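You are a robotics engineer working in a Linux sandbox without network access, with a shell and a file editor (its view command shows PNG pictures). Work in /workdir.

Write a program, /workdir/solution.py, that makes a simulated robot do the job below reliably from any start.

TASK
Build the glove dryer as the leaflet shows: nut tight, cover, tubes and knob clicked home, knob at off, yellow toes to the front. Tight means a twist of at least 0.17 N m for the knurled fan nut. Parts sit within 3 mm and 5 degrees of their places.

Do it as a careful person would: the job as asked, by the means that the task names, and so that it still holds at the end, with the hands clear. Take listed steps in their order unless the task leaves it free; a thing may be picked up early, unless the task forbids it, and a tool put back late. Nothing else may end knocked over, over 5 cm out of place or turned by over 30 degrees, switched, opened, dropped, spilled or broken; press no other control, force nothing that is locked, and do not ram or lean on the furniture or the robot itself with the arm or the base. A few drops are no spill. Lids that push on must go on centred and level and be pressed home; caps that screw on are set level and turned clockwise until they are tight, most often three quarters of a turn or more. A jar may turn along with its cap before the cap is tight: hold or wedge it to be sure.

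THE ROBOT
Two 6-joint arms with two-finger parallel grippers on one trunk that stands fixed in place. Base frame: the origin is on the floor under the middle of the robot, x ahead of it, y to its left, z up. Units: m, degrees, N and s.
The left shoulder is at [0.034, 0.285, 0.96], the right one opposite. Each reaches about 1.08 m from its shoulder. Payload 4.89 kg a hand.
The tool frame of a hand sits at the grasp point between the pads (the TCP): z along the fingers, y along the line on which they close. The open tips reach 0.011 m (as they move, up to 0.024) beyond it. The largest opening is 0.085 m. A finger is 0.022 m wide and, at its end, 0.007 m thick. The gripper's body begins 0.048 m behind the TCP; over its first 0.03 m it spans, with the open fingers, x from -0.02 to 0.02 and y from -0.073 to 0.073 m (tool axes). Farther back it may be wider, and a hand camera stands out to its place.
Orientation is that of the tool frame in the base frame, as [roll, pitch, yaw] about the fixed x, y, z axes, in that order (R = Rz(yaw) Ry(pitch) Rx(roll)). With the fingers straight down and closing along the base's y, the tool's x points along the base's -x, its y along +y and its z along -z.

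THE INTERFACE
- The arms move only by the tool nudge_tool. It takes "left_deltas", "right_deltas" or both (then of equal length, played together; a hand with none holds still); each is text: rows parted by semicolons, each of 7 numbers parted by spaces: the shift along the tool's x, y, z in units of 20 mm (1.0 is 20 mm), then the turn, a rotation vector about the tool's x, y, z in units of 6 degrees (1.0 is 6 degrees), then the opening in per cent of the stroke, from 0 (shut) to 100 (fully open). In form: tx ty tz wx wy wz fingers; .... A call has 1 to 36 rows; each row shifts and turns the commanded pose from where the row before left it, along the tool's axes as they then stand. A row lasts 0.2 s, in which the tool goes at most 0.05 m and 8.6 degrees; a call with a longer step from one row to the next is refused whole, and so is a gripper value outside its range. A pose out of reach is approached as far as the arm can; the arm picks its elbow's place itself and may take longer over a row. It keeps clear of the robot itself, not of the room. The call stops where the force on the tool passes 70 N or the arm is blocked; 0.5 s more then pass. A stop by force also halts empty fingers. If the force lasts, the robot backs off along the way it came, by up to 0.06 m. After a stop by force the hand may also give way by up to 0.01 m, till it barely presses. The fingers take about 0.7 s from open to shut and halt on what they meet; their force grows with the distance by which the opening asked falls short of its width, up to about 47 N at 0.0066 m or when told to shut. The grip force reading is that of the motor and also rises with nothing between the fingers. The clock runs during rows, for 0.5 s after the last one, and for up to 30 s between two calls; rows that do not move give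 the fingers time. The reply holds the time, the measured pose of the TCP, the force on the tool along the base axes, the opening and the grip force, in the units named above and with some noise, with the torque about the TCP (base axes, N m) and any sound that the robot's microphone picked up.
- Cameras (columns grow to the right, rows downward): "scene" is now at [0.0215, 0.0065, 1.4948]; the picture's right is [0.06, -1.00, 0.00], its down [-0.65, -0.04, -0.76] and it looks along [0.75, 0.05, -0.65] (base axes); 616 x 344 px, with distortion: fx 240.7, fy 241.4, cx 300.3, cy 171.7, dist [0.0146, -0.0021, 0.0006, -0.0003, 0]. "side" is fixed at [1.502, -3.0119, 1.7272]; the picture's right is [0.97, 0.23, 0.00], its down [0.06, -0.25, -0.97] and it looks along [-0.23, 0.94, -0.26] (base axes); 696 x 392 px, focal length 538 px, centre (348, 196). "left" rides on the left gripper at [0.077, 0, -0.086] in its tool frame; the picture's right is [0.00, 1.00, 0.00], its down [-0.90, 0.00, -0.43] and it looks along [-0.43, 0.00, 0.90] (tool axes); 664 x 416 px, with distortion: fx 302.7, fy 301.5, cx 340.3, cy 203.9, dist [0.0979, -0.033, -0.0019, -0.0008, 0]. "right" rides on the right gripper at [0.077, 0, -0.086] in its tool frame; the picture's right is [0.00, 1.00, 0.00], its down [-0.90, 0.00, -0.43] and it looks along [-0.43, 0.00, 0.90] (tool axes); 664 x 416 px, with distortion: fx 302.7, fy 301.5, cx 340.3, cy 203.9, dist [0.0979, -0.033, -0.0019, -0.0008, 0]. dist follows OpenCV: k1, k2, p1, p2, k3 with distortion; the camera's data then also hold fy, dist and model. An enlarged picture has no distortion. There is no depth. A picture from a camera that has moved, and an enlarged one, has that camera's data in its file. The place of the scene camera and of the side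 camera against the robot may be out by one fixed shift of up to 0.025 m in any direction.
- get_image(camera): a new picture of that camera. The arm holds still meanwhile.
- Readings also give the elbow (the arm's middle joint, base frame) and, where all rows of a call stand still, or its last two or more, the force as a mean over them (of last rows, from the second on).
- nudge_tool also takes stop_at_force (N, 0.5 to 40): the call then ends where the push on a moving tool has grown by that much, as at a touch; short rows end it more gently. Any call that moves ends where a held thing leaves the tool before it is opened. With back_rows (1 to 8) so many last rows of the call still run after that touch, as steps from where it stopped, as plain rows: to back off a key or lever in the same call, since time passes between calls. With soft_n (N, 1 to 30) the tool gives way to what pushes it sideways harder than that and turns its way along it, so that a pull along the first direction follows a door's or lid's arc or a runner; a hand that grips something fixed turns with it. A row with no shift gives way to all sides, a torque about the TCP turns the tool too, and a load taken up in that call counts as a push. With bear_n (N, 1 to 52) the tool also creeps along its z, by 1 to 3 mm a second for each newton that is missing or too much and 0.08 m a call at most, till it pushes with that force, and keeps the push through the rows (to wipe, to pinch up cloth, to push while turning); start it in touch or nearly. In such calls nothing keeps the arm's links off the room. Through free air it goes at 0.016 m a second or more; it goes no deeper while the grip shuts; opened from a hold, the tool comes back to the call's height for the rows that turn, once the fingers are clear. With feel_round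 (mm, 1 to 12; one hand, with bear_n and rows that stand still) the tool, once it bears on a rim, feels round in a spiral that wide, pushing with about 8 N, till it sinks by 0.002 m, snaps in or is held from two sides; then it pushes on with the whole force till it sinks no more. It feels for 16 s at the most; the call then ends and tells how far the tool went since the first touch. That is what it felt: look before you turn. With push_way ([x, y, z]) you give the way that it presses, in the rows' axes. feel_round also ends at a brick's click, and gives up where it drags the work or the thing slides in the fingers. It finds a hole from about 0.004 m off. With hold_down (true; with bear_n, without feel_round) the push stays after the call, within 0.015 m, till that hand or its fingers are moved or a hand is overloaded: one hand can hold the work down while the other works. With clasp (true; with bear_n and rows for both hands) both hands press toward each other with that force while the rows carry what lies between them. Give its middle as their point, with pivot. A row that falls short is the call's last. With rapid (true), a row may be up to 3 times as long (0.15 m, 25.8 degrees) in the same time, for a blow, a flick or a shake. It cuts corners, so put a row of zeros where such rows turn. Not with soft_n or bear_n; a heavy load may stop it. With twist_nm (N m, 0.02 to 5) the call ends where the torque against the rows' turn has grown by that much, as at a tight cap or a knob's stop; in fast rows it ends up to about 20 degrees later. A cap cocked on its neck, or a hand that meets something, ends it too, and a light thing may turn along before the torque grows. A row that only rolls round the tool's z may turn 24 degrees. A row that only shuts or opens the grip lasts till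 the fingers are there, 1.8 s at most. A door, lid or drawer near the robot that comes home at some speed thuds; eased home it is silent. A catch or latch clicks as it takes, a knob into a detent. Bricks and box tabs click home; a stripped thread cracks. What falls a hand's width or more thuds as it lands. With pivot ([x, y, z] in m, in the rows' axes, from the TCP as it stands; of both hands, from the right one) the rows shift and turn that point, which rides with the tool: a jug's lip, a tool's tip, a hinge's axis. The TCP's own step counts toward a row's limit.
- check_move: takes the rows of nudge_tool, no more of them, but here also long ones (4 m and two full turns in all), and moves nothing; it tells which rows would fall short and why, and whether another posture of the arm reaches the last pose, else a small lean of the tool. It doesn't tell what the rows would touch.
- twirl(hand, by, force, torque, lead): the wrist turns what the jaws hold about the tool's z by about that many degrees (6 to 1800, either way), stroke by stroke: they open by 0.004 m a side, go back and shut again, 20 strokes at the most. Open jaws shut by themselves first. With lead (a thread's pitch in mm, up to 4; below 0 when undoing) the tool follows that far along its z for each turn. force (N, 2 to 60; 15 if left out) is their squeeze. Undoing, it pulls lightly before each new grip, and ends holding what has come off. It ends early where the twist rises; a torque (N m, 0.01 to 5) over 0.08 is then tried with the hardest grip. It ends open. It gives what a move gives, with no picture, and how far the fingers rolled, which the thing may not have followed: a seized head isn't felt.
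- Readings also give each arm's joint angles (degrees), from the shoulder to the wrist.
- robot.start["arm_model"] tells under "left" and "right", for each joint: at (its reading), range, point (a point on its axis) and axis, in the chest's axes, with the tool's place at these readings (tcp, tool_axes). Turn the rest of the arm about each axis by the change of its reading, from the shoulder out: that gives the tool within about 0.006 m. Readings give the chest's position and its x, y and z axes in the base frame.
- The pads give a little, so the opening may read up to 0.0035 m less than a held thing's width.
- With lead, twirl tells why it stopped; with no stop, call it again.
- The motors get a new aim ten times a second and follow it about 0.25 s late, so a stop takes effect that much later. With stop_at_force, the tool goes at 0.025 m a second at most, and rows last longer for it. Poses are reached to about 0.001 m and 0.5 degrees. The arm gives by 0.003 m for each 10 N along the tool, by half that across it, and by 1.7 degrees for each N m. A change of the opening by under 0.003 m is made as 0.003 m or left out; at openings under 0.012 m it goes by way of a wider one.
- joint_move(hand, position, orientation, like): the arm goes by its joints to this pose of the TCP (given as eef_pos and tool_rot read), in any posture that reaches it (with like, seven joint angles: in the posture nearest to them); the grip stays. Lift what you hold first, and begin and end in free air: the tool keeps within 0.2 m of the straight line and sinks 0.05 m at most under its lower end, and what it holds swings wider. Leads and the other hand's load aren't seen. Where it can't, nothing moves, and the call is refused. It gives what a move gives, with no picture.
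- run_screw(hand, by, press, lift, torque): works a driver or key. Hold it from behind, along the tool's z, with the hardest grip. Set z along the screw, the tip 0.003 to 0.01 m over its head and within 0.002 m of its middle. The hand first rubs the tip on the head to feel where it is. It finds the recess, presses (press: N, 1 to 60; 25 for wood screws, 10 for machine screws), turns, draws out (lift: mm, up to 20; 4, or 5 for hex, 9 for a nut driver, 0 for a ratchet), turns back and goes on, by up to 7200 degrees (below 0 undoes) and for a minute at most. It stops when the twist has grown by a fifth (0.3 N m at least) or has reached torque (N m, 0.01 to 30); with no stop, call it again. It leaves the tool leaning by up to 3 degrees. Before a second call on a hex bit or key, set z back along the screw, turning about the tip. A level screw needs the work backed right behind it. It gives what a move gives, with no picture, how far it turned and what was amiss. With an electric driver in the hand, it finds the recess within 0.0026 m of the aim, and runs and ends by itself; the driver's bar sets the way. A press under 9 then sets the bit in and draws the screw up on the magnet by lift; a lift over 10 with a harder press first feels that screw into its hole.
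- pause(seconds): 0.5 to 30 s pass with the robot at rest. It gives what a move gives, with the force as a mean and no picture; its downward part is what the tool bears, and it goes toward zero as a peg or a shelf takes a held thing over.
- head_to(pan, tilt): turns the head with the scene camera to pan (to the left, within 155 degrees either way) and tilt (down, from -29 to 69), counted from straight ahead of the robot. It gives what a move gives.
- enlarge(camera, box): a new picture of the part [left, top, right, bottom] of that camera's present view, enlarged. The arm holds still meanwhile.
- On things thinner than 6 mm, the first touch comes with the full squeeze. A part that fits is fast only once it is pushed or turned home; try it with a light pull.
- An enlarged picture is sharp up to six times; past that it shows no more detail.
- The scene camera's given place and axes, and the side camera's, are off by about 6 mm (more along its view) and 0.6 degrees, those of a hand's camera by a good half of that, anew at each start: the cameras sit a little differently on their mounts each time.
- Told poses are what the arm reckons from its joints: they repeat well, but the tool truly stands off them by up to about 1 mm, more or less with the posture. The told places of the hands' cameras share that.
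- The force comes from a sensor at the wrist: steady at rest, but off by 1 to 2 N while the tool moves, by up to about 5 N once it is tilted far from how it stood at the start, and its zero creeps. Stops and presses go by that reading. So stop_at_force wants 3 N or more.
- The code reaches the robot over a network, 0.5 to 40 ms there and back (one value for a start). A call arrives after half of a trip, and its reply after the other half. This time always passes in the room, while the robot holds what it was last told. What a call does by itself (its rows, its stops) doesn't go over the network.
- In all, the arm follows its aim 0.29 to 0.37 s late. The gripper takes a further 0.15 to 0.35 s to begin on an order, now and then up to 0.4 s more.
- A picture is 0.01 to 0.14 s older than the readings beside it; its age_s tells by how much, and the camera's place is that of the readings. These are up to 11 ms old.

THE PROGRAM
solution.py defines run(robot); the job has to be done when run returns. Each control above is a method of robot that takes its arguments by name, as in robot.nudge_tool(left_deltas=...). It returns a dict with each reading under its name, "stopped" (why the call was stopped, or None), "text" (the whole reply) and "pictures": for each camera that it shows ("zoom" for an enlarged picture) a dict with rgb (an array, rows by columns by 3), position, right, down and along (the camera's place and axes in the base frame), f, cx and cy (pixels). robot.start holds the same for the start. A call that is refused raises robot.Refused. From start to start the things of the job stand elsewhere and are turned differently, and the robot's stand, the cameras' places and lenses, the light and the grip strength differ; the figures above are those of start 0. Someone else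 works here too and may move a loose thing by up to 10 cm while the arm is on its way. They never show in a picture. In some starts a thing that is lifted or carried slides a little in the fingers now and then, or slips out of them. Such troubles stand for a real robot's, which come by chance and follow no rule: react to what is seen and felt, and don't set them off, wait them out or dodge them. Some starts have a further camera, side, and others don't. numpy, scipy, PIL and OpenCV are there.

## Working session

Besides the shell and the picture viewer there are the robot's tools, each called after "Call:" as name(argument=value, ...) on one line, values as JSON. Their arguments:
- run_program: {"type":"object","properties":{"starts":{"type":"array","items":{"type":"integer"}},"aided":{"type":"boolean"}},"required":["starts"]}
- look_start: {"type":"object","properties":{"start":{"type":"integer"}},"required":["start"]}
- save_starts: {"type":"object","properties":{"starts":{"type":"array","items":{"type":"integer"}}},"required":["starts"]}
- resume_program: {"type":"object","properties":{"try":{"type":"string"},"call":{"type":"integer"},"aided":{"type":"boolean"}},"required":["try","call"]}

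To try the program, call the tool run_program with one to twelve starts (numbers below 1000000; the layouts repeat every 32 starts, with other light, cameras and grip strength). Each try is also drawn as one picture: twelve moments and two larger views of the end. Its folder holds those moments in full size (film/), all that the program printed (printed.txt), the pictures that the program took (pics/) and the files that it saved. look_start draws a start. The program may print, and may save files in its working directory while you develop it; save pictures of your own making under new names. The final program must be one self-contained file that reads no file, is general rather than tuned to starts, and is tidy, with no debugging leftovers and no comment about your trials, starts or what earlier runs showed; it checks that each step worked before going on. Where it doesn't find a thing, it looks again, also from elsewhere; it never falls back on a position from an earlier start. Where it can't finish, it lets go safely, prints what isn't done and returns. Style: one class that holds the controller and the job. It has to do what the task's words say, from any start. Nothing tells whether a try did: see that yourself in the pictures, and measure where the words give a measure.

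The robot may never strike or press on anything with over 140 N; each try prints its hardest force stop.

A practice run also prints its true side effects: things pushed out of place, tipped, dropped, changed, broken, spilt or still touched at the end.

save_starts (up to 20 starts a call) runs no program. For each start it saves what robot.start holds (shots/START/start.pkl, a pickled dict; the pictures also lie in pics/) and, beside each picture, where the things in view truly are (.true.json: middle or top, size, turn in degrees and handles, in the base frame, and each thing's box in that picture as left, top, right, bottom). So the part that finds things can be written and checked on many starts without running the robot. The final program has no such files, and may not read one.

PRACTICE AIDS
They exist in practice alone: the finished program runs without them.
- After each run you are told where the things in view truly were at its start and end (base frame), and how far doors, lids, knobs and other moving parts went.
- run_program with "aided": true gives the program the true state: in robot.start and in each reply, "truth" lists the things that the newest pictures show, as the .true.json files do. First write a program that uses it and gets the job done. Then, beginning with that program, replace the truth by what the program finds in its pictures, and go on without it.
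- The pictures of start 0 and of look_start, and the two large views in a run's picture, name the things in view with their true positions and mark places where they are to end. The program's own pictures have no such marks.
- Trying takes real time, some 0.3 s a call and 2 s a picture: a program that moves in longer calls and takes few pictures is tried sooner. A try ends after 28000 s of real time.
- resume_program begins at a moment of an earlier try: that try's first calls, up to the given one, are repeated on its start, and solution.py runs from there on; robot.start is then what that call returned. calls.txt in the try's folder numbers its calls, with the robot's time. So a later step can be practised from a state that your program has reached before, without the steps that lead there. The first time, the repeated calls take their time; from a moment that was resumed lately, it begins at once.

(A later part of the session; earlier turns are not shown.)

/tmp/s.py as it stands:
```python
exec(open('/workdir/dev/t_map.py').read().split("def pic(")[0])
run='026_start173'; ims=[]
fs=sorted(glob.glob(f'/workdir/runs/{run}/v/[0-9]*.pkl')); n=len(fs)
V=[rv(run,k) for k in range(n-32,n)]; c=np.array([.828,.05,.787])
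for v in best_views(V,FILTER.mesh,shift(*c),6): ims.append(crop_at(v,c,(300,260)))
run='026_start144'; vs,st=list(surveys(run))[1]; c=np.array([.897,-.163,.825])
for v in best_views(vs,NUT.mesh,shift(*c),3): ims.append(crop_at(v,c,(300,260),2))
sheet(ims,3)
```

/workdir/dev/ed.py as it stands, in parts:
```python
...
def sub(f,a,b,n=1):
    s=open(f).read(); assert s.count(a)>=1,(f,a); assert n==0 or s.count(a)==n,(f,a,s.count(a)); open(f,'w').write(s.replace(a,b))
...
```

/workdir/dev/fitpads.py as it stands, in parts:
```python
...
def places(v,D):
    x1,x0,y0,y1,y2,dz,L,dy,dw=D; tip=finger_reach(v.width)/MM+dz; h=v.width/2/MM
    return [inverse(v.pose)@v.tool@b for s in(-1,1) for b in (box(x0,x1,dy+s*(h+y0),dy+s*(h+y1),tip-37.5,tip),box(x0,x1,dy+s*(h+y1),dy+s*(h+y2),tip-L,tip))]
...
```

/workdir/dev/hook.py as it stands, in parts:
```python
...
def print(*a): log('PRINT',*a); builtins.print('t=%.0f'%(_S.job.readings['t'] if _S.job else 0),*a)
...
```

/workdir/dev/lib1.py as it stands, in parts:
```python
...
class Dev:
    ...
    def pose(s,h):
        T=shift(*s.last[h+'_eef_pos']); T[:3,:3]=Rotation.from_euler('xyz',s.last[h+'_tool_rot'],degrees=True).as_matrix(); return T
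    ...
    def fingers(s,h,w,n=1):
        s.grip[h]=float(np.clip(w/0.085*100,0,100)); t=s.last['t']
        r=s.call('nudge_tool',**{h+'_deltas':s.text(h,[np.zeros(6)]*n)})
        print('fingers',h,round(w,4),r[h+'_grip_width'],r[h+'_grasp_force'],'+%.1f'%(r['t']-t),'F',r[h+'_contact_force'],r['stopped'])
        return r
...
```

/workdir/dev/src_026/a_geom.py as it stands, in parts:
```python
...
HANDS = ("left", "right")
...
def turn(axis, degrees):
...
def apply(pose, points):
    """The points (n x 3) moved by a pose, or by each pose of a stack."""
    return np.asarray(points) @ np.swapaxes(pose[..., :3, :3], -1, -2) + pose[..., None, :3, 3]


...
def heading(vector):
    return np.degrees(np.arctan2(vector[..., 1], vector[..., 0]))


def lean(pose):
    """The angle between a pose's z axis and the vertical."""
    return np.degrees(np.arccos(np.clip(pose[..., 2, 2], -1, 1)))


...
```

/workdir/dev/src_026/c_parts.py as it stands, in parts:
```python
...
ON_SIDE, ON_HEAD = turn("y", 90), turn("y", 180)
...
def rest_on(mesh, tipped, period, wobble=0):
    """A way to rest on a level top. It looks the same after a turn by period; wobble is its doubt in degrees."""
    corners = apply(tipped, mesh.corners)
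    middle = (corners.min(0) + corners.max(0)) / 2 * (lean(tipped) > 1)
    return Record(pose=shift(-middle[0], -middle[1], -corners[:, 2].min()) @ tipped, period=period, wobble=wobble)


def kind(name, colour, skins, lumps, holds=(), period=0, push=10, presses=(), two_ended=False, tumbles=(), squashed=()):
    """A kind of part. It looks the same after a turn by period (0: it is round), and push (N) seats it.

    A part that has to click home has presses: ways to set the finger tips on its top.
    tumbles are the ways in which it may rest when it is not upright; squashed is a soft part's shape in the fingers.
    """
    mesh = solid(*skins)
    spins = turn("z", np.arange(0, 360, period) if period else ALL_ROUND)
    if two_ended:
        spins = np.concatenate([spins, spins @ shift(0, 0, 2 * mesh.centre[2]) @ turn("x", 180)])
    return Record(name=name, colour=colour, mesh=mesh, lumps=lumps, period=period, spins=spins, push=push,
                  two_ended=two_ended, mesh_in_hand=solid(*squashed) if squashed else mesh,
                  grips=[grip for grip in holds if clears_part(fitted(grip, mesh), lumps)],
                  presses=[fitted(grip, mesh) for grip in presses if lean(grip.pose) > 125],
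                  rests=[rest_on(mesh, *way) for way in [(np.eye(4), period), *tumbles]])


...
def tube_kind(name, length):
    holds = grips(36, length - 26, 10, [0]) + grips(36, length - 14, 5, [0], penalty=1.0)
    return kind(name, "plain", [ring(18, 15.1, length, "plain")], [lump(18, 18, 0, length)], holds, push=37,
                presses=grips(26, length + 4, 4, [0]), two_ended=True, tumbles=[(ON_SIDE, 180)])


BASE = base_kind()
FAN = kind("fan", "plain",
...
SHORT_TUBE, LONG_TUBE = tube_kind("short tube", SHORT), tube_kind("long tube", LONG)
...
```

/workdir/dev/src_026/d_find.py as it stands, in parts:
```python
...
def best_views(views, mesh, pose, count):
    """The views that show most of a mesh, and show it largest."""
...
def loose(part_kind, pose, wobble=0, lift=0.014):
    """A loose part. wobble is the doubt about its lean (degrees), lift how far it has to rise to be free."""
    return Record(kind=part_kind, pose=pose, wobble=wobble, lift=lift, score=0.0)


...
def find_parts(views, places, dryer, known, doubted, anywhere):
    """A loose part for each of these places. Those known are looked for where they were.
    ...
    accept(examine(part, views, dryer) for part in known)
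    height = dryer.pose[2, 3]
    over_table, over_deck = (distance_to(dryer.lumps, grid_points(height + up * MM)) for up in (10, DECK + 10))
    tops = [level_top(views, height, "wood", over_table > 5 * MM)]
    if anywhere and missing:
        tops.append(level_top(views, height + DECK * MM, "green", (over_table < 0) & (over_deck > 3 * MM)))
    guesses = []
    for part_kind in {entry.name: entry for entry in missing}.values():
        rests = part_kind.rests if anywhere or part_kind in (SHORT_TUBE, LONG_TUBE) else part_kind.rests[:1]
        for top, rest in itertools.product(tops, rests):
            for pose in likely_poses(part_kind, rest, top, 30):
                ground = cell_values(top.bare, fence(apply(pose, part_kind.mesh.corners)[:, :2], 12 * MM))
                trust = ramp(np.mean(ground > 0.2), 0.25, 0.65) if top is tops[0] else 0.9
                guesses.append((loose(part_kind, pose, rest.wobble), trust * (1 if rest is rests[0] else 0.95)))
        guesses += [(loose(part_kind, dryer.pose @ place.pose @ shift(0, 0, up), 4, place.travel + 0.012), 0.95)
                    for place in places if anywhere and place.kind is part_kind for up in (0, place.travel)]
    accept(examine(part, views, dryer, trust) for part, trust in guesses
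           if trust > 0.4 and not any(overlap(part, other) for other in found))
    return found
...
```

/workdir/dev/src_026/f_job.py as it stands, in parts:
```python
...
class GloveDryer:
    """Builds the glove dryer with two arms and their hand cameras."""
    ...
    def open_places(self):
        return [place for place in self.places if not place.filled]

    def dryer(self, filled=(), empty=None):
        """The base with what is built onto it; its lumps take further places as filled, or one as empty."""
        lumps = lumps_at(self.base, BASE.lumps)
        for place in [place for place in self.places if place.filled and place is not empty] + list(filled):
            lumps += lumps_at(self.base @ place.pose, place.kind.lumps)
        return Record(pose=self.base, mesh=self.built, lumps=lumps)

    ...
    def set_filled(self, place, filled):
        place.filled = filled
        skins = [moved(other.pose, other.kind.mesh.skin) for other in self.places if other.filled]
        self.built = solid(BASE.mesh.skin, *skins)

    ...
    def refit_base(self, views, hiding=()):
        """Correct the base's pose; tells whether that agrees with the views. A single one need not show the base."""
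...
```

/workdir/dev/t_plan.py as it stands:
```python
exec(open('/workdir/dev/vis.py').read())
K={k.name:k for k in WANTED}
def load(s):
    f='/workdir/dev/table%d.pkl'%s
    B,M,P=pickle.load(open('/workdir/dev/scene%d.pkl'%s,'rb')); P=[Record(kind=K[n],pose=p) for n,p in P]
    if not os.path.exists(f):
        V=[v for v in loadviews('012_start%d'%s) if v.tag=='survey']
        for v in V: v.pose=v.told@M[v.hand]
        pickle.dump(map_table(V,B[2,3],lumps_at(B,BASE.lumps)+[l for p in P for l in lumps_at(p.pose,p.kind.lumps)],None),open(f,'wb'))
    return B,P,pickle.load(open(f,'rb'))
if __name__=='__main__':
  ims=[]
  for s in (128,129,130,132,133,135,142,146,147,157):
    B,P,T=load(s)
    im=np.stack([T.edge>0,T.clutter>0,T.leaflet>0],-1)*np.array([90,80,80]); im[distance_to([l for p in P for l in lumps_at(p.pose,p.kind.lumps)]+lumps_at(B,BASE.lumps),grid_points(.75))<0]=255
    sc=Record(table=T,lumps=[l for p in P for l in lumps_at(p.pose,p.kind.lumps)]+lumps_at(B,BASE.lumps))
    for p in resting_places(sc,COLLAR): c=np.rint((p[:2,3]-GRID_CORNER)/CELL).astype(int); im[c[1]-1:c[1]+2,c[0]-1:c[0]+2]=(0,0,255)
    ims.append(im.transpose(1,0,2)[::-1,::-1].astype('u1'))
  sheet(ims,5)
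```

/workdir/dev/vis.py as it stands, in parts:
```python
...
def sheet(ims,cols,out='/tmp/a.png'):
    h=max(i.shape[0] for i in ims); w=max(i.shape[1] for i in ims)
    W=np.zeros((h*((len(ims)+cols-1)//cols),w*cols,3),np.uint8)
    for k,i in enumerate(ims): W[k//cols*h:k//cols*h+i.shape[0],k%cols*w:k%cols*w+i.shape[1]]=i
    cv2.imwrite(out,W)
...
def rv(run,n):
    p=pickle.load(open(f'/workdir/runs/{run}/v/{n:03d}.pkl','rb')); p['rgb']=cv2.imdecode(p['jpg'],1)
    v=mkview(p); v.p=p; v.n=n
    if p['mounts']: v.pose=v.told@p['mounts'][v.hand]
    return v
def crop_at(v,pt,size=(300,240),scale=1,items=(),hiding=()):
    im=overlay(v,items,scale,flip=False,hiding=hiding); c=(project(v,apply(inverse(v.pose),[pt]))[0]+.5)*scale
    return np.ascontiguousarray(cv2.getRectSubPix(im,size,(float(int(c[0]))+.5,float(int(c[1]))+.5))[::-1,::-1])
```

```bash
cd /workdir; cat dev/mk.sh; cat dev/vis.py | head -60; sed -n 1,80p dev/t_map.py; cat dev/ed.py; ls runs | tail -25
```

```text
#!/bin/bash
# mk.sh       -> solution.py with the logging hook;   mk.sh final -> the plain program
cd /workdir; if [ "$1" = final ]; then cat src/[a-f]_*.py > solution.py; else cat src/[a-f]_*.py dev/hook.py $1 > solution.py; fi
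python3 -m py_compile solution.py && wc -l solution.py
import pickle,json,sys,time,glob
import os
os.environ['OMP_NUM_THREADS']='1'; os.environ['OPENBLAS_NUM_THREADS']='1'
for _f in sorted(glob.glob('/workdir/src/[a-f]_*.py')): exec(compile(open(_f).read(),_f,'exec'))
np.set_printoptions(suppress=True,linewidth=170,precision=4)
def mkview(p):
    v=make_view(p,p['hand'],p['tool'],p['width']); v.tag=p.get('tag'); v.width=p['width']; v.truth=p.get('truth'); v.rgb=v.pyramid[1]
    if 'pose' in p: v.pose=p['pose']
    return v
def loadviews(d): return [mkview(p) for p in pickle.load(open(f'/workdir/runs/{d}/views.pkl','rb'))]
def overlay(view,items,scale=1,count=900,crop=None,flip=True,hiding=()):
    im=cv2.resize(np.ascontiguousarray(view.rgb[...,::-1]),None,fx=scale,fy=scale,interpolation=cv2.INTER_CUBIC)
    allp=[]
    for mesh,pose in items:
        T=inverse(view.pose)@pose
        if apply(T,mesh.corners)[:,2].max()<0.02: continue
        p,n=outline(mesh,T,view,count,screens_in(view,hiding))
        px=(project(view,apply(T,p))+0.5)*scale-0.5; allp.append(px)
        for u,v in np.rint(px).astype(int): im[v,u]=(255,0,255)
    if crop:
        c=np.vstack(allp[:1]) if allp and len(allp[0]) else np.array([view.size*scale/2]); c=(c.min(0)+c.max(0))/2; im=cv2.getRectSubPix(im,crop,(float(int(c[0]))+.5,float(int(c[1]))+.5))
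    return np.ascontiguousarray(im[::-1,::-1]) if flip else im
def label(im,t): cv2.putText(im,t,(2,13),0,.45,(255,255,255),3); cv2.putText(im,t,(2,13),0,.45,(0,0,0),1); return im
def sheet(ims,cols,out='/tmp/a.png'):
    h=max(i.shape[0] for i in ims); w=max(i.shape[1] for i in ims)
    W=np.zeros((h*((len(ims)+cols-1)//cols),w*cols,3),np.uint8)
    for k,i in enumerate(ims): W[k//cols*h:k//cols*h+i.shape[0],k%cols*w:k%cols*w+i.shape[1]]=i
    cv2.imwrite(out,W)
def truth(s):
    th={}
    for f in glob.glob(f'/workdir/shots/{s%32}/pics/*.true.json'):
        for t in json.load(open(f))['things']: th[(t['name'],tuple(t['centre']))]=t
    return list(th.values())
NAMES={'glove dryer base':BASE,'fan':FAN,'knurled fan nut':NUT,'air filter':FILTER,'fan cover':COVER,'timer knob':KNOB,'scent cartridge':CARTRIDGE,'seal collar':COLLAR,'short air tube':SHORT_TUBE,'long air tube':LONG_TUBE,'glove nozzle':GLOVE,'boot nozzle':BOOT}
WANTED=[s.kind for st in leaflet_steps() for s in st]
K={k.name:k for k in WANTED}
def rv(run,n):
    p=pickle.load(open(f'/workdir/runs/{run}/v/{n:03d}.pkl','rb')); p['rgb']=cv2.imdecode(p['jpg'],1)
    v=mkview(p); v.p=p; v.n=n
    if p['mounts']: v.pose=v.told@p['mounts'][v.hand]
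    return v
def crop_at(v,pt,size=(300,240),scale=1,items=(),hiding=()):
    im=overlay(v,items,scale,flip=False,hiding=hiding); c=(project(v,apply(inverse(v.pose),[pt]))[0]+.5)*scale
    return np.ascontiguousarray(cv2.getRectSubPix(im,size,(float(int(c[0]))+.5,float(int(c[1]))+.5))[::-1,::-1])
exec(open('/workdir/dev/vis.py').read())
import re
def surveys(run):
    """(views, state) of each survey in a run"""
    ps=[(int(f[-7:-4]),pickle.load(open(f,'rb'))) for f in sorted(glob.glob(f'/workdir/runs/{run}/v/[0-9]*.pkl'))]
    hi=[n for n,p in ps if abs(p['tool'][2,3]-1.12)<.003 and p['f']>400 and not p['load']]
    out=[]; k=0
    while k+31<len(hi):
        if hi[k+31]==hi[k]+31: out.append(list(range(hi[k],hi[k]+32))); k+=32
        else: k+=1
    sts=[pickle.load(open(f,'rb')) for f in sorted(glob.glob(f'/workdir/runs/{run}/v/state*.pkl'))]
    for ns in out:
        st=next((s for s in sts if s.get('n',1e9)>ns[-1]),None)
        if st: 
            vs=[rv(run,n) for n in ns]
            for v in vs: v.pose=v.told@st['mounts'][v.hand]
            yield vs,st
def pic(views,T,name):
    h=T.height; acc=np.zeros((*GRID_SIZE[::-1],3),np.float32); n=np.zeros(GRID_SIZE[::-1],np.float32)
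    im=np.dstack([colour_layer(views,'plain',h)*255,colour_layer(views,'wood',h)*160,colour_layer(views,'wood',h)*200]).astype(np.uint8)
    for m,c in ((T.leaflet<0,(0,0,255)),(T.edge>0,(0,255,0)),(T.clutter<0,(255,255,255))):
        cv2.drawContours(im,cv2.findContours(m.astype(np.uint8),cv2.RETR_LIST,cv2.CHAIN_APPROX_NONE)[0],-1,c,1)
    return label(np.ascontiguousarray(im.transpose(1,0,2)[::-1,::-1]),name)
if __name__=='__main__':
    ims=[]
    for run in sys.argv[1:]:
        if run.isdigit():
            vs=[v for v in loadviews('012_start'+run) if v.tag=='survey']; exec(open('/workdir/dev/t_plan.py').read().rsplit("if __name__",1)[0].split('\n',1)[1]); B,P,T=load(int(run))
            ims.append(pic(vs,map_table(vs,B[2,3],lumps_at(B,BASE.lumps)+[l for p in P for l in lumps_at(p.pose,p.kind.lumps)]),run)); continue
        for k,(vs,st) in enumerate(surveys(run)):
            B=st['base']; lumps=lumps_at(B,BASE.lumps)+[l for n,p in st['parts'] for l in lumps_at(p,K[n].lumps)]
            ims.append(pic(vs,map_table(vs,B[2,3],lumps),run[-3:]+'/%d'%k))
            if k>=int(os.environ.get('N',2)): break
    sheet(ims,5)
import re
def sub(f,a,b,n=1):
    s=open(f).read(); assert s.count(a)>=1,(f,a); assert n==0 or s.count(a)==n,(f,a,s.count(a)); open(f,'w').write(s.replace(a,b))
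def between(f,a,b,new):
    s=open(f).read(); i=s.index(a); j=s.index(b,i+1); open(f,'w').write(s[:i]+new+s[j:])
A,Bm,C,D,P,J=['/workdir/src/%s.py'%x for x in('a_geom','b_mesh','c_parts','d_find','e_plan','f_job')]
024_start1327
024_start1328
024_start1332
024_start1336
024_start1337
025_start1339
025_start1340
025_start1342
025_start1344
025_start1346
025_start1351
025_start1361
025_start1363
025_start1367
025_start1375
026_start1337
026_start1340
026_start1372
026_start1404
026_start142
026_start144
026_start145
026_start151
026_start173
026_start190
```

```bash
cd /workdir; cat dev/hook*.py | head -150; cat dev/replay.py
```

```text
# ===== development hook (not part of the final program) =====
import builtins, glob, os, pickle, sys, time, traceback
np.set_printoptions(suppress=True,linewidth=200,precision=4)
_log=open('log.txt','a',buffering=1); os.makedirs('v',exist_ok=True)
_S=Record(n=0,calls=0,job=None,truth=None,depth=0,last=None,tf=None)
MAX_SWEEPS=7; RESUME=None; DROPS={}; STOP_AFTER=None
def log(*a): builtins.print('  '*_S.depth+' '.join(str(x) for x in a),file=_log)
def print(*a): log('PRINT',*a); builtins.print('t=%.0f'%(_S.job.readings['t'] if _S.job else 0),*a)
_NAMES={'glove dryer base':'base','knurled fan nut':'fan nut','air filter':'filter','fan cover':'cover','timer knob':'knob','scent cartridge':'cartridge','seal collar':'collar','short air tube':'short tube','long air tube':'long tube'}
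def _vs(kind,pose):
    if not _S.truth: return ''
    c=apply(pose,[kind.mesh.centre])[0]; m=[t for t in _S.truth if _NAMES.get(t['name'],t['name'])==kind.name and 'centre' in t]
    if not m: return 'truth-'
    t=min(m,key=lambda t:norm(c-t['centre'])); d=(c-t['centre'])*1e3
    return 'truth-' if norm(d)>70 else 'est-true %s yaw %.1f'%(d.round(1),wrap(heading(pose[:3,0])-t.get('yaw',0),kind.period or 1e-3))
def _fmt(x):
    if isinstance(x,np.ndarray) and x.shape==(4,4): return '<%.4f %.4f %.4f l%.0f h%.0f>'%(*x[:3,3],lean(x),heading(x[:3,0]))
    if isinstance(x,Record):
        if hasattr(x,'grip') and hasattr(x,'end'): return 'MOVE(%s %s %s tool%s w%.0f -> %s tool%s cost %.1f %s)'%(x.part.kind.name,x.hand,_fmt(x.start),_fmt(x.start@x.grip.pose),x.grip.width*1e3,_fmt(x.end),_fmt(x.end@x.grip.pose),x.cost,'site' if x.place else 'table')
        if hasattr(x,'support'): return 'fit(sup %.2f match %.2f seen %d vals %s%s)'%(x.support,getattr(x,'match',0),x.seen,(x.values[:7]*[1e3,1e3,1e3,1,1,1,100]).round(1),' beside %.1f above %.1f lean %.1f turned %.1f'%(x.beside*1e3,x.above*1e3,x.leans,x.turned) if hasattr(x,'beside') else '')
        if hasattr(x,'kind'): return '[%s %s]'%(x.kind.name,_fmt(x.pose))
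        if hasattr(x,'pyramid'): return 'view%d'%x.n
        if hasattr(x,'vias'): return 'route(room %.0f cost %.2f %s)'%(x.room*1e3,x.cost,' '.join(map(_fmt,x.vias)))
        return getattr(x,'name','R')
    if isinstance(x,(list,tuple)): return '[%s]'%' '.join(map(_fmt,x)) if len(x)<4 else '[%d]'%len(x)
    if isinstance(x,float): return '%.4g'%x
    return '.' if isinstance(x,np.ndarray) else str(x)
_make_view=make_view
def make_view(picture,hand,tool,opening):
    v=_make_view(picture,hand,tool,opening); v.n=_S.n; _S.n+=1; j=_S.job
    p={k:picture[k] for k in ('position','right','down','along','f','cx','cy')}
    p.update(jpg=cv2.imencode('.jpg',np.ascontiguousarray(picture['rgb']),[cv2.IMWRITE_JPEG_QUALITY,97,cv2.IMWRITE_JPEG_SAMPLING_FACTOR,cv2.IMWRITE_JPEG_SAMPLING_FACTOR_444])[1],hand=hand,tool=tool,width=opening,truth=_S.truth,mounts=j.mounts,base=j.base,filled=[p.filled for p in j.places],call=_S.calls,
             load=j.load and (j.load.kind.name,j.load.pose),parts=[(q.kind.name,q.pose) for q in j.parts])
    pickle.dump(p,open('v/%03d.pkl'%v.n,'wb')); return v
_call=GloveDryer.call
def call(self,control,**k):
    t=self.readings['t']; _S.calls+=1
    try: r=_call(self,control,**k)
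    except Exception as e: log('#%d'%_S.calls,control,'RAISED',repr(e)[:300]); raise
    if r.get('truth'): _S.truth=r['truth']
    if control=='enlarge': return r
    hs=[h for h in HANDS if h+'_deltas' in k or k.get('hand')==h]; o={a:(round(b,1) if isinstance(b,float) else b) for a,b in k.items() if not a.endswith('deltas') and a not in('hand','push_way')}
    heard=[l for l in r['text'].splitlines() if l.startswith('heard')]
    log('#%d t%.0f'%(_S.calls,r['t']),'' if control=='nudge_tool' else control,' '.join('%s%s %s w%.1f/%.1f g%.0f F%s'%(h[0].upper(),k.get(h+'_deltas','').count(';')+1,_fmt(self.tool(h)),self.width(h)*1e3,self.opening[h]*1e3,r[h+'_grasp_force'],np.round(r[h+'_contact_force']).astype(int)) for h in hs),o or '',('STOP '+r['stopped'][:150]) if r['stopped'] else '',*heard)
    return r
GloveDryer.call=call
def _dump(j):
    if _S.last is not j.table: _S.tf=os.path.abspath('v/table%04d.pkl'%_S.calls); pickle.dump(j.table,open(_S.tf,'wb')); _S.last=j.table
    pickle.dump(dict(base=j.base,tablefile=os.path.basename(_S.tf),flags=[(p.filled,p.fast,p.checked) for p in j.places],filled=[p.filled for p in j.places],parts=[(q.kind.name,q.pose) for q in j.parts],extra=[(q.wobble,q.lift) for q in j.parts],mounts=j.mounts,aim=j.aim,opening=j.opening,sweeps=j.sweeps,n=_S.n),open('v/state%04d.pkl'%_S.calls,'wb'))
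def _wrap(owner,name,enter=True,skip=0):
    f=getattr(owner,name,None) if owner else globals().get(name)
    if not f: return
    def g(*a,**k):
        d=name+'('+', '.join(map(_fmt,a[skip:]))+')'; t=time.process_time()
        if name=='next_move':
            _dump(a[0])
            if STOP_AFTER is not None and sum(p.checked for p in a[0].places)>=STOP_AFTER: raise Stuck('DEV: stop')
        if enter: log(d); _S.depth+=1
        try: r=f(*a,**k)
        finally:
            if enter: _S.depth-=1
        dt=time.process_time()-t
        if not enter: log(d,'=',_fmt(r),'cpu %.1f'%dt if dt>1 else '')
        if name=='look_at_part': log('  now',_fmt(a[2]),_vs(a[2].kind,a[2].pose))
        if name=='find_in_hand': log('  ',_fmt(r.pose),'moved',(untwist(inverse(a[1])@r.pose)*[1e3,1e3,1e3,1,1,1]).round(1),_vs(a[0],r.pose))
        if name=='trim_to_mark': log('  MARK',a[1].n,'%.1f'%wrap(heading(r[:3,0])-heading(a[0][:3,0])),_vs(KNOB,r))
        if name=='find_at_place': log('  AT',a[0].kind.name,[v.n for v in a[2]],_vs(a[0].kind,r.pose))
        if name=='calibrate': log('  mounts',[(untwist(m)*[1e3,1e3,1e3,1,1,1]).round(1) for m in r[1].values()])
        if name=='take_stock' and a[0].base is not None:
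            j=a[0]; log('base',_fmt(j.base),_vs(BASE,j.base),'parts',len(j.parts),'of',len(j.open_places())); [log('  ',_fmt(p),'%.2f'%getattr(p,'score',0),_vs(p.kind,p.pose)) for p in j.parts]
        return r
    if owner: setattr(owner,name,g)
    else: globals()[name]=g
for _n in 'survey take_stock park pick bring_over let_go set_down install insert tighten press_home adjust secure free_hands look_at_part withdraw slide_dryer'.split(): _wrap(GloveDryer,_n,True,1)
_wrap(GloveDryer,'next_move',False,1)
for _n in 'find_in_hand find_at_place plan_route calibrate trim_to_mark'.split(): _wrap(None,_n,False,9)
_locate=locate
def locate(*a,**k):
    r=_locate(*a,**k); n=sys._getframe(1).f_code.co_name
    if n in('look_at_part','refit_base'): log('see' if n[0]=='l' else 'base',_fmt(a[2]),_fmt(r),_vs(BASE,r.pose) if n[0]=='r' else '')
    return r
_best_fit=best_fit
def best_fit(*a,**k):
    r=_best_fit(*a,**k)
    if sys._getframe(1).f_code.co_name=='look_at_part': log('see',_fmt(a[2]),_fmt(r))
    return r
_sweep=GloveDryer.sweep
def sweep(self):
    if self.sweeps>=MAX_SWEEPS: raise Stuck('DEV: enough sweeps')
    return _sweep(self)
GloveDryer.sweep=sweep
_insert=GloveDryer.insert
def insert(self,place,goal):
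    r=_insert(self,place,goal); log('SEAT',place.kind.name,r,'miss',((self.tool(self.load.hand)-goal)[:3,3]*1e3).round(1),'tilt %.0f'%(180-lean(goal)),'fast',place.fast); return r
GloveDryer.insert=insert
_bring=GloveDryer.bring_over
def bring_over(self,end,height):
    n=self.load.kind.name
    if DROPS.get(n):
        share=DROPS[n].pop(0)
        if share:
            hand=self.load.hand; goal=end@inverse(self.load.pose); goal=raised(hand,goal,goal[2,3]+height)
            rt=plan_route(self.scene(),hand,self.aim[hand],goal,self.opening[hand],outer_points(self.load.kind,self.load.pose)); vs=rt.vias or [self.aim[hand],goal]
            self.move({hand:vs[0]}); self.move({hand:blend(hand,vs[0],vs[1],np.array([share]))[0]}); log('DEV DROP',n); self.set_fingers(hand,self.width(hand)+.006); self.mind_load()
    return _bring(self,end,height)
GloveDryer.bring_over=bring_over
def _resume(j,robot):
    run,c=RESUME; d=pickle.load(open('/workdir/runs/%s/v/state%04d.pkl'%(run,c),'rb')); K={p.kind.name:p.kind for p in j.places}
    j.table=pickle.load(open('/workdir/runs/%s/v/%s'%(run,d['tablefile']),'rb')); j.base,j.mounts,j.aim,j.opening,j.sweeps=(d[k] for k in('base','mounts','aim','opening','sweeps'))
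    for p,f in zip(j.places,d['flags']): p.filled,p.fast,p.checked=f
    j.set_filled(j.places[0],j.places[0].filled); j.parts=[loose(K[n],p,*e) for (n,p),e in zip(d['parts'],d['extra'])]; j.up_to_date=True; _S.calls=c; _S.n=d['n']
    robot.start['pictures']={h:{'rgb':np.zeros((416,664,3))} for h in HANDS}
def run(robot):
    j=_S.job=GloveDryer(robot); _S.truth=robot.start.get('truth'); t=time.time()
    try:
        if RESUME: _resume(j,robot)
        j.build()
    except Exception: log(traceback.format_exc()); builtins.print(traceback.format_exc()[-600:])
    import resource
    log('END t %.0f calls %d views %d cpu %.0f real %.0f MB %.0f'%(j.readings['t'],_S.calls,_S.n,time.process_time(),time.time()-t,resource.getrusage(0).ru_maxrss/1024))
# replay the surveys of any run (hooked or not) from its pics/ folder
exec(open('/workdir/dev/vis.py').read())
@functools.lru_cache(None)
def files(run):
    fs=sorted(glob.glob(f'/workdir/runs/{run}/pics/*_zoom.png'),key=lambda f:int(os.path.basename(f).split('_')[0]))
    return dict(zip([int(l.split()[0]) for l in open(f'/workdir/runs/{run}/calls.txt') if 'enlarge' in l],fs))
def pic(run,n):
    f=files(run)[n]; p=json.load(open(f[:-3]+'json')); p['rgb']=cv2.imread(f)[...,::-1]; return p
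def cam(p):
    T=shift(*p['position']); T[:3,:3]=Rotation.from_matrix(np.stack([p[a] for a in('right','down','along')],-1)).as_matrix(); return T
def zview(run,n,hand,width=STROKE):
    p=pic(run,n); v=make_view(p,hand,cam(p)@inverse(CAMERA_MOUNT),width); v.n=n; v.rgb=v.pyramid[1]; return v
def sweeps(run):
    """call numbers of the 32 pictures of each sweep"""
    c=[l.split() for l in open(f'/workdir/runs/{run}/calls.txt')]; s=''.join('e' if l[3]=='enlarge' else 'n' for l in c)
    import re
    return [[int(c[k][0]) for k in range(*m.span()) if s[k]=='e'] for m in re.finditer(r'(n+eeee(?!e)){8}',s)],c,s
def sweep_views(run,ns): return [zview(run,n,HANDS[k//2%2]) for k,n in enumerate(ns)]
def calibrated(run):
    S,c,s=sweeps(run); V=sweep_views(run,S[0]); B=find_base(V,BASE.mesh).pose
    k=S[0][-1]; bv,pv=[],[]; hand=0; last=k
    while k<len(s) and s[k:k+4]!='eeee' and len(bv)<8:
        if s[k]=='e':
            p=pic(run,k+1)
            if s[k-1]=='n':
                if bv and s[k-2]=='n' and s[k+1]=='e': 
                    if hand: break
                    hand=1
                if abs(p['f']-V[0].focal)>40: break
                bv.append(zview(run,k+1,HANDS[hand]))
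            else: pv.append(zview(run,k+1,HANDS[hand]))
        k+=1
    B,M=calibrate(bv+best_views(V,BASE.mesh,B,8),pv,B)
    for v in V: v.pose=v.told@M[v.hand]
    return S,V,B,M
```

```bash
cd /workdir; python3 - <<'E'
exec(open('dev/ed.py').read())
sub(C,'''def kind(name, colour, skins, lumps, holds=(), period=0, push=10, presses=(), two_ended=False, tumbles=(), squashed=()):
''','''def kind(name, colour, skins, lumps, holds=(), period=0, push=10, presses=(), two_ended=False, tumbles=(), slants=(),
         squashed=()):
''')
sub(C,'''    tumbles are the ways in which it may rest when it is not upright; squashed is a soft part's shape in the fingers.
''','''    tumbles are the ways in which it may rest when it is not upright, slants the angles at which it may lean on
    something else. squashed is a soft part's shape in the fingers.
''')
sub(C,'''                  rests=[rest_on(mesh, *way) for way in [(np.eye(4), period), *tumbles]])
''','''                  rests=[rest_on(mesh, *way) for way in [(np.eye(4), period), *tumbles]],
                  propped=[rest_on(mesh, turn("y", angle), 360, 10) for angle in slants])
''')
sub(C,'''two_ended=True, tumbles=[(ON_SIDE, 180)])


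BASE''','''two_ended=True, tumbles=[(ON_SIDE, 180)], slants=(65, 42))


BASE''')
sub(D,'''        rests = part_kind.rests if anywhere or part_kind in (SHORT_TUBE, LONG_TUBE) else part_kind.rests[:1]
        for top, rest in itertools.product(tops, rests):
''','''        rests = part_kind.rests if anywhere or part_kind in (SHORT_TUBE, LONG_TUBE) else part_kind.rests[:1]
        for top, rest in [*itertools.product(tops, rests), *itertools.product(tops[:anywhere], part_kind.propped)]:
''')
E
cat > dev/t_prop.py <<'E'
exec(open('/workdir/dev/t_map.py').read().rsplit("if __name__",1)[0])
run=sys.argv[1]; which=[int(x) for x in sys.argv[2:]]
ps=[(int(f[-7:-4]),pickle.load(open(f,'rb'))) for f in sorted(glob.glob(f'/workdir/runs/{run}/v/[0-9]*.pkl'))]
hi=[n for n,p in ps if abs(p['tool'][2,3]-1.12)<.003 and p['f']>400 and not p['load']]
out=[]; k=0
while k+31<len(hi):
    if hi[k+31]==hi[k]+31: out.append(list(range(hi[k],hi[k]+32))); k+=32
    else: k+=1
print(len(out),'sweeps',[o[0] for o in out])
_ex=examine
def examine(part,views,dryer,trust=1.0):
    r=_ex(part,views,dryer,trust)
    if r.score>.15 and part.kind.name==os.environ.get('KIND'): print('   ',part.kind.name,'guess',apply(part.pose,[part.kind.mesh.centre])[0],'lean %.0f'%lean(part.pose),'trust %.2f'%trust,'->',apply(r.pose,[part.kind.mesh.centre])[0],'lean %.0f'%lean(r.pose),'head %.0f'%heading(r.pose[:3,2]),'score %.2f'%r.score)
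    return r
ims=[]
for w in which:
    vs=[rv(run,n) for n in out[w]]; p=vs[0].p
    class R: start={h+k:v for h in HANDS for k,v in (('_eef_pos',[0,0,0]),('_tool_rot',[0,0,0]))}
    j=GloveDryer(R); j.base=p['base']; j.mounts=p['mounts']
    for pl,f in zip(j.places,p['filled']): pl.filled=f
    j.set_filled(j.places[0],j.places[0].filled)
    j.parts=[loose(K[n],q) for n,q in p['parts'] if n!=os.environ.get('FORGET')]
    t=time.time(); j.refit_base(vs); j.parts=find_parts(vs,j.open_places(),j.dryer(),j.parts,[],True)
    print(w,len(j.parts),'of',len(j.open_places()),'%.0fs'%(time.time()-t))
    for q in j.parts:
        if q.kind.name==os.environ.get('KIND'):
            c=apply(q.pose,[q.kind.mesh.centre])[0]; print('  ',q.kind.name,c,'lean %.0f score %.2f'%(lean(q.pose),q.score))
            ims+=[crop_at(v,c,(300,260),1,[(q.kind.mesh,q.pose)],[(j.built,j.base)]) for v in best_views(vs,q.kind.mesh,q.pose,4)]
if ims: sheet(ims,4)
E
KIND='long tube' python3 dev/t_prop.py 026_start173 -1 -2 -3
```

```text
Traceback (most recent call last):
  File "/workdir/dev/t_prop.py", line 1, in <module>
    exec(open('/workdir/dev/t_map.py').read().rsplit("if __name__",1)[0])
    ~~~~^^^^^^^^^^^^^^^^^^^^^^^^^^^^^^^^^^^^^^^^^^^^^^^^^^^^^^^^^^^^^^^^^
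  File "<string>", line 28
    vs=[v for v in loadviews('012_start'+run) if v.tag=='survey']; exec(open('/workdir/dev/t_plan.py').read().rsplit("
                                                                                                                     ^
SyntaxError: unterminated string literal (detected at line 28)
```

```bash
cd /workdir; sed -i "1s#.*#exec(open('/workdir/dev/vis.py').read())#" dev/t_prop.py; KIND='long tube' python3 dev/t_prop.py 026_start173 -1 -2 -3
```

```text
7 sweeps [0, 69, 113, 145, 177, 212, 244]
    long tube guess [ 0.768 -0.7    0.757] lean 90 trust 0.95 -> [ 0.7935 -0.7072  0.757 ] lean 90 head 0 score 0.17
    long tube guess [ 1.172 -0.096  0.757] lean 90 trust 0.91 -> [ 1.1672 -0.0727  0.757 ] lean 90 head 103 score 0.16
    long tube guess [ 0.924 -0.7    0.757] lean 90 trust 0.95 -> [ 0.9103 -0.7065  0.757 ] lean 90 head 1 score 0.17
    long tube guess [1.104 0.204 0.757] lean 90 trust 0.71 -> [1.1043 0.2009 0.757 ] lean 90 head 103 score 0.17
    long tube guess [0.828  0.052  0.7849] lean 65 trust 0.79 -> [0.8285 0.0495 0.7866] lean 62 head -48 score 0.52
    long tube guess [ 1.28   -0.476   0.7849] lean 65 trust 0.95 -> [ 1.2829 -0.4769  0.7973] lean 67 head 129 score 0.16
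    long tube guess [ 1.292  -0.512   0.7849] lean 65 trust 0.95 -> [ 1.3001 -0.5038  0.7896] lean 77 head -108 score 0.33
    long tube guess [ 1.284  -0.24    0.7849] lean 65 trust 0.95 -> [ 1.2951 -0.2347  0.7916] lean 59 head -148 score 0.27
    long tube guess [0.82   0.06   0.8031] lean 42 trust 0.95 -> [0.8247 0.0532 0.7966] lean 51 head -48 score 0.31
    long tube guess [ 1.26   -0.416   0.8031] lean 42 trust 0.95 -> [ 1.2633 -0.4147  0.8145] lean 55 head -177 score 0.34
-1 7 of 7 20s
   long tube [0.8285 0.0495 0.7866] lean 62 score 0.52
    long tube guess [ 1.172 -0.096  0.757] lean 90 trust 0.91 -> [ 1.1667 -0.072   0.757 ] lean 90 head 103 score 0.17
    long tube guess [1.104 0.212 0.757] lean 90 trust 0.79 -> [1.1047 0.2012 0.757 ] lean 90 head 103 score 0.16
    long tube guess [0.828  0.052  0.7849] lean 65 trust 0.83 -> [0.8283 0.0499 0.7866] lean 62 head -48 score 0.50
    long tube guess [0.82   0.06   0.8031] lean 42 trust 0.95 -> [0.8237 0.0547 0.7988] lean 50 head -48 score 0.27
    long tube guess [ 1.132  -0.128   0.8031] lean 42 trust 0.95 -> [ 1.1357 -0.127   0.7967] lean 47 head -174 score 0.17
-2 7 of 7 21s
   long tube [0.8283 0.0499 0.7866] lean 62 score 0.50
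    long tube guess [0.7064 0.0513 0.757 ] lean 90 trust 1.00 -> [0.7061 0.0511 0.757 ] lean 90 head 98 score 0.61
    long tube guess [0.828  0.052  0.7849] lean 65 trust 0.83 -> [0.8285 0.0494 0.7865] lean 63 head -48 score 0.54
    long tube guess [ 1.296  -0.26    0.7849] lean 65 trust 0.95 -> [ 1.2862 -0.2778  0.7984] lean 72 head -117 score 0.26
    long tube guess [1.088  0.156  0.7849] lean 65 trust 0.95 -> [1.103  0.1385 0.7717] lean 76 head 117 score 0.16
    long tube guess [0.82   0.06   0.8031] lean 42 trust 0.95 -> [0.823  0.0554 0.8   ] lean 45 head -47 score 0.24
    long tube guess [ 1.284  -0.24    0.8031] lean 42 trust 0.95 -> [ 1.2846 -0.2393  0.7994] lean 61 head -140 score 0.20
-3 8 of 8 19s
   long tube [0.7061 0.0511 0.757 ] lean 90 score 0.61
   long tube [0.8285 0.0494 0.7865] lean 63 score 0.54
```

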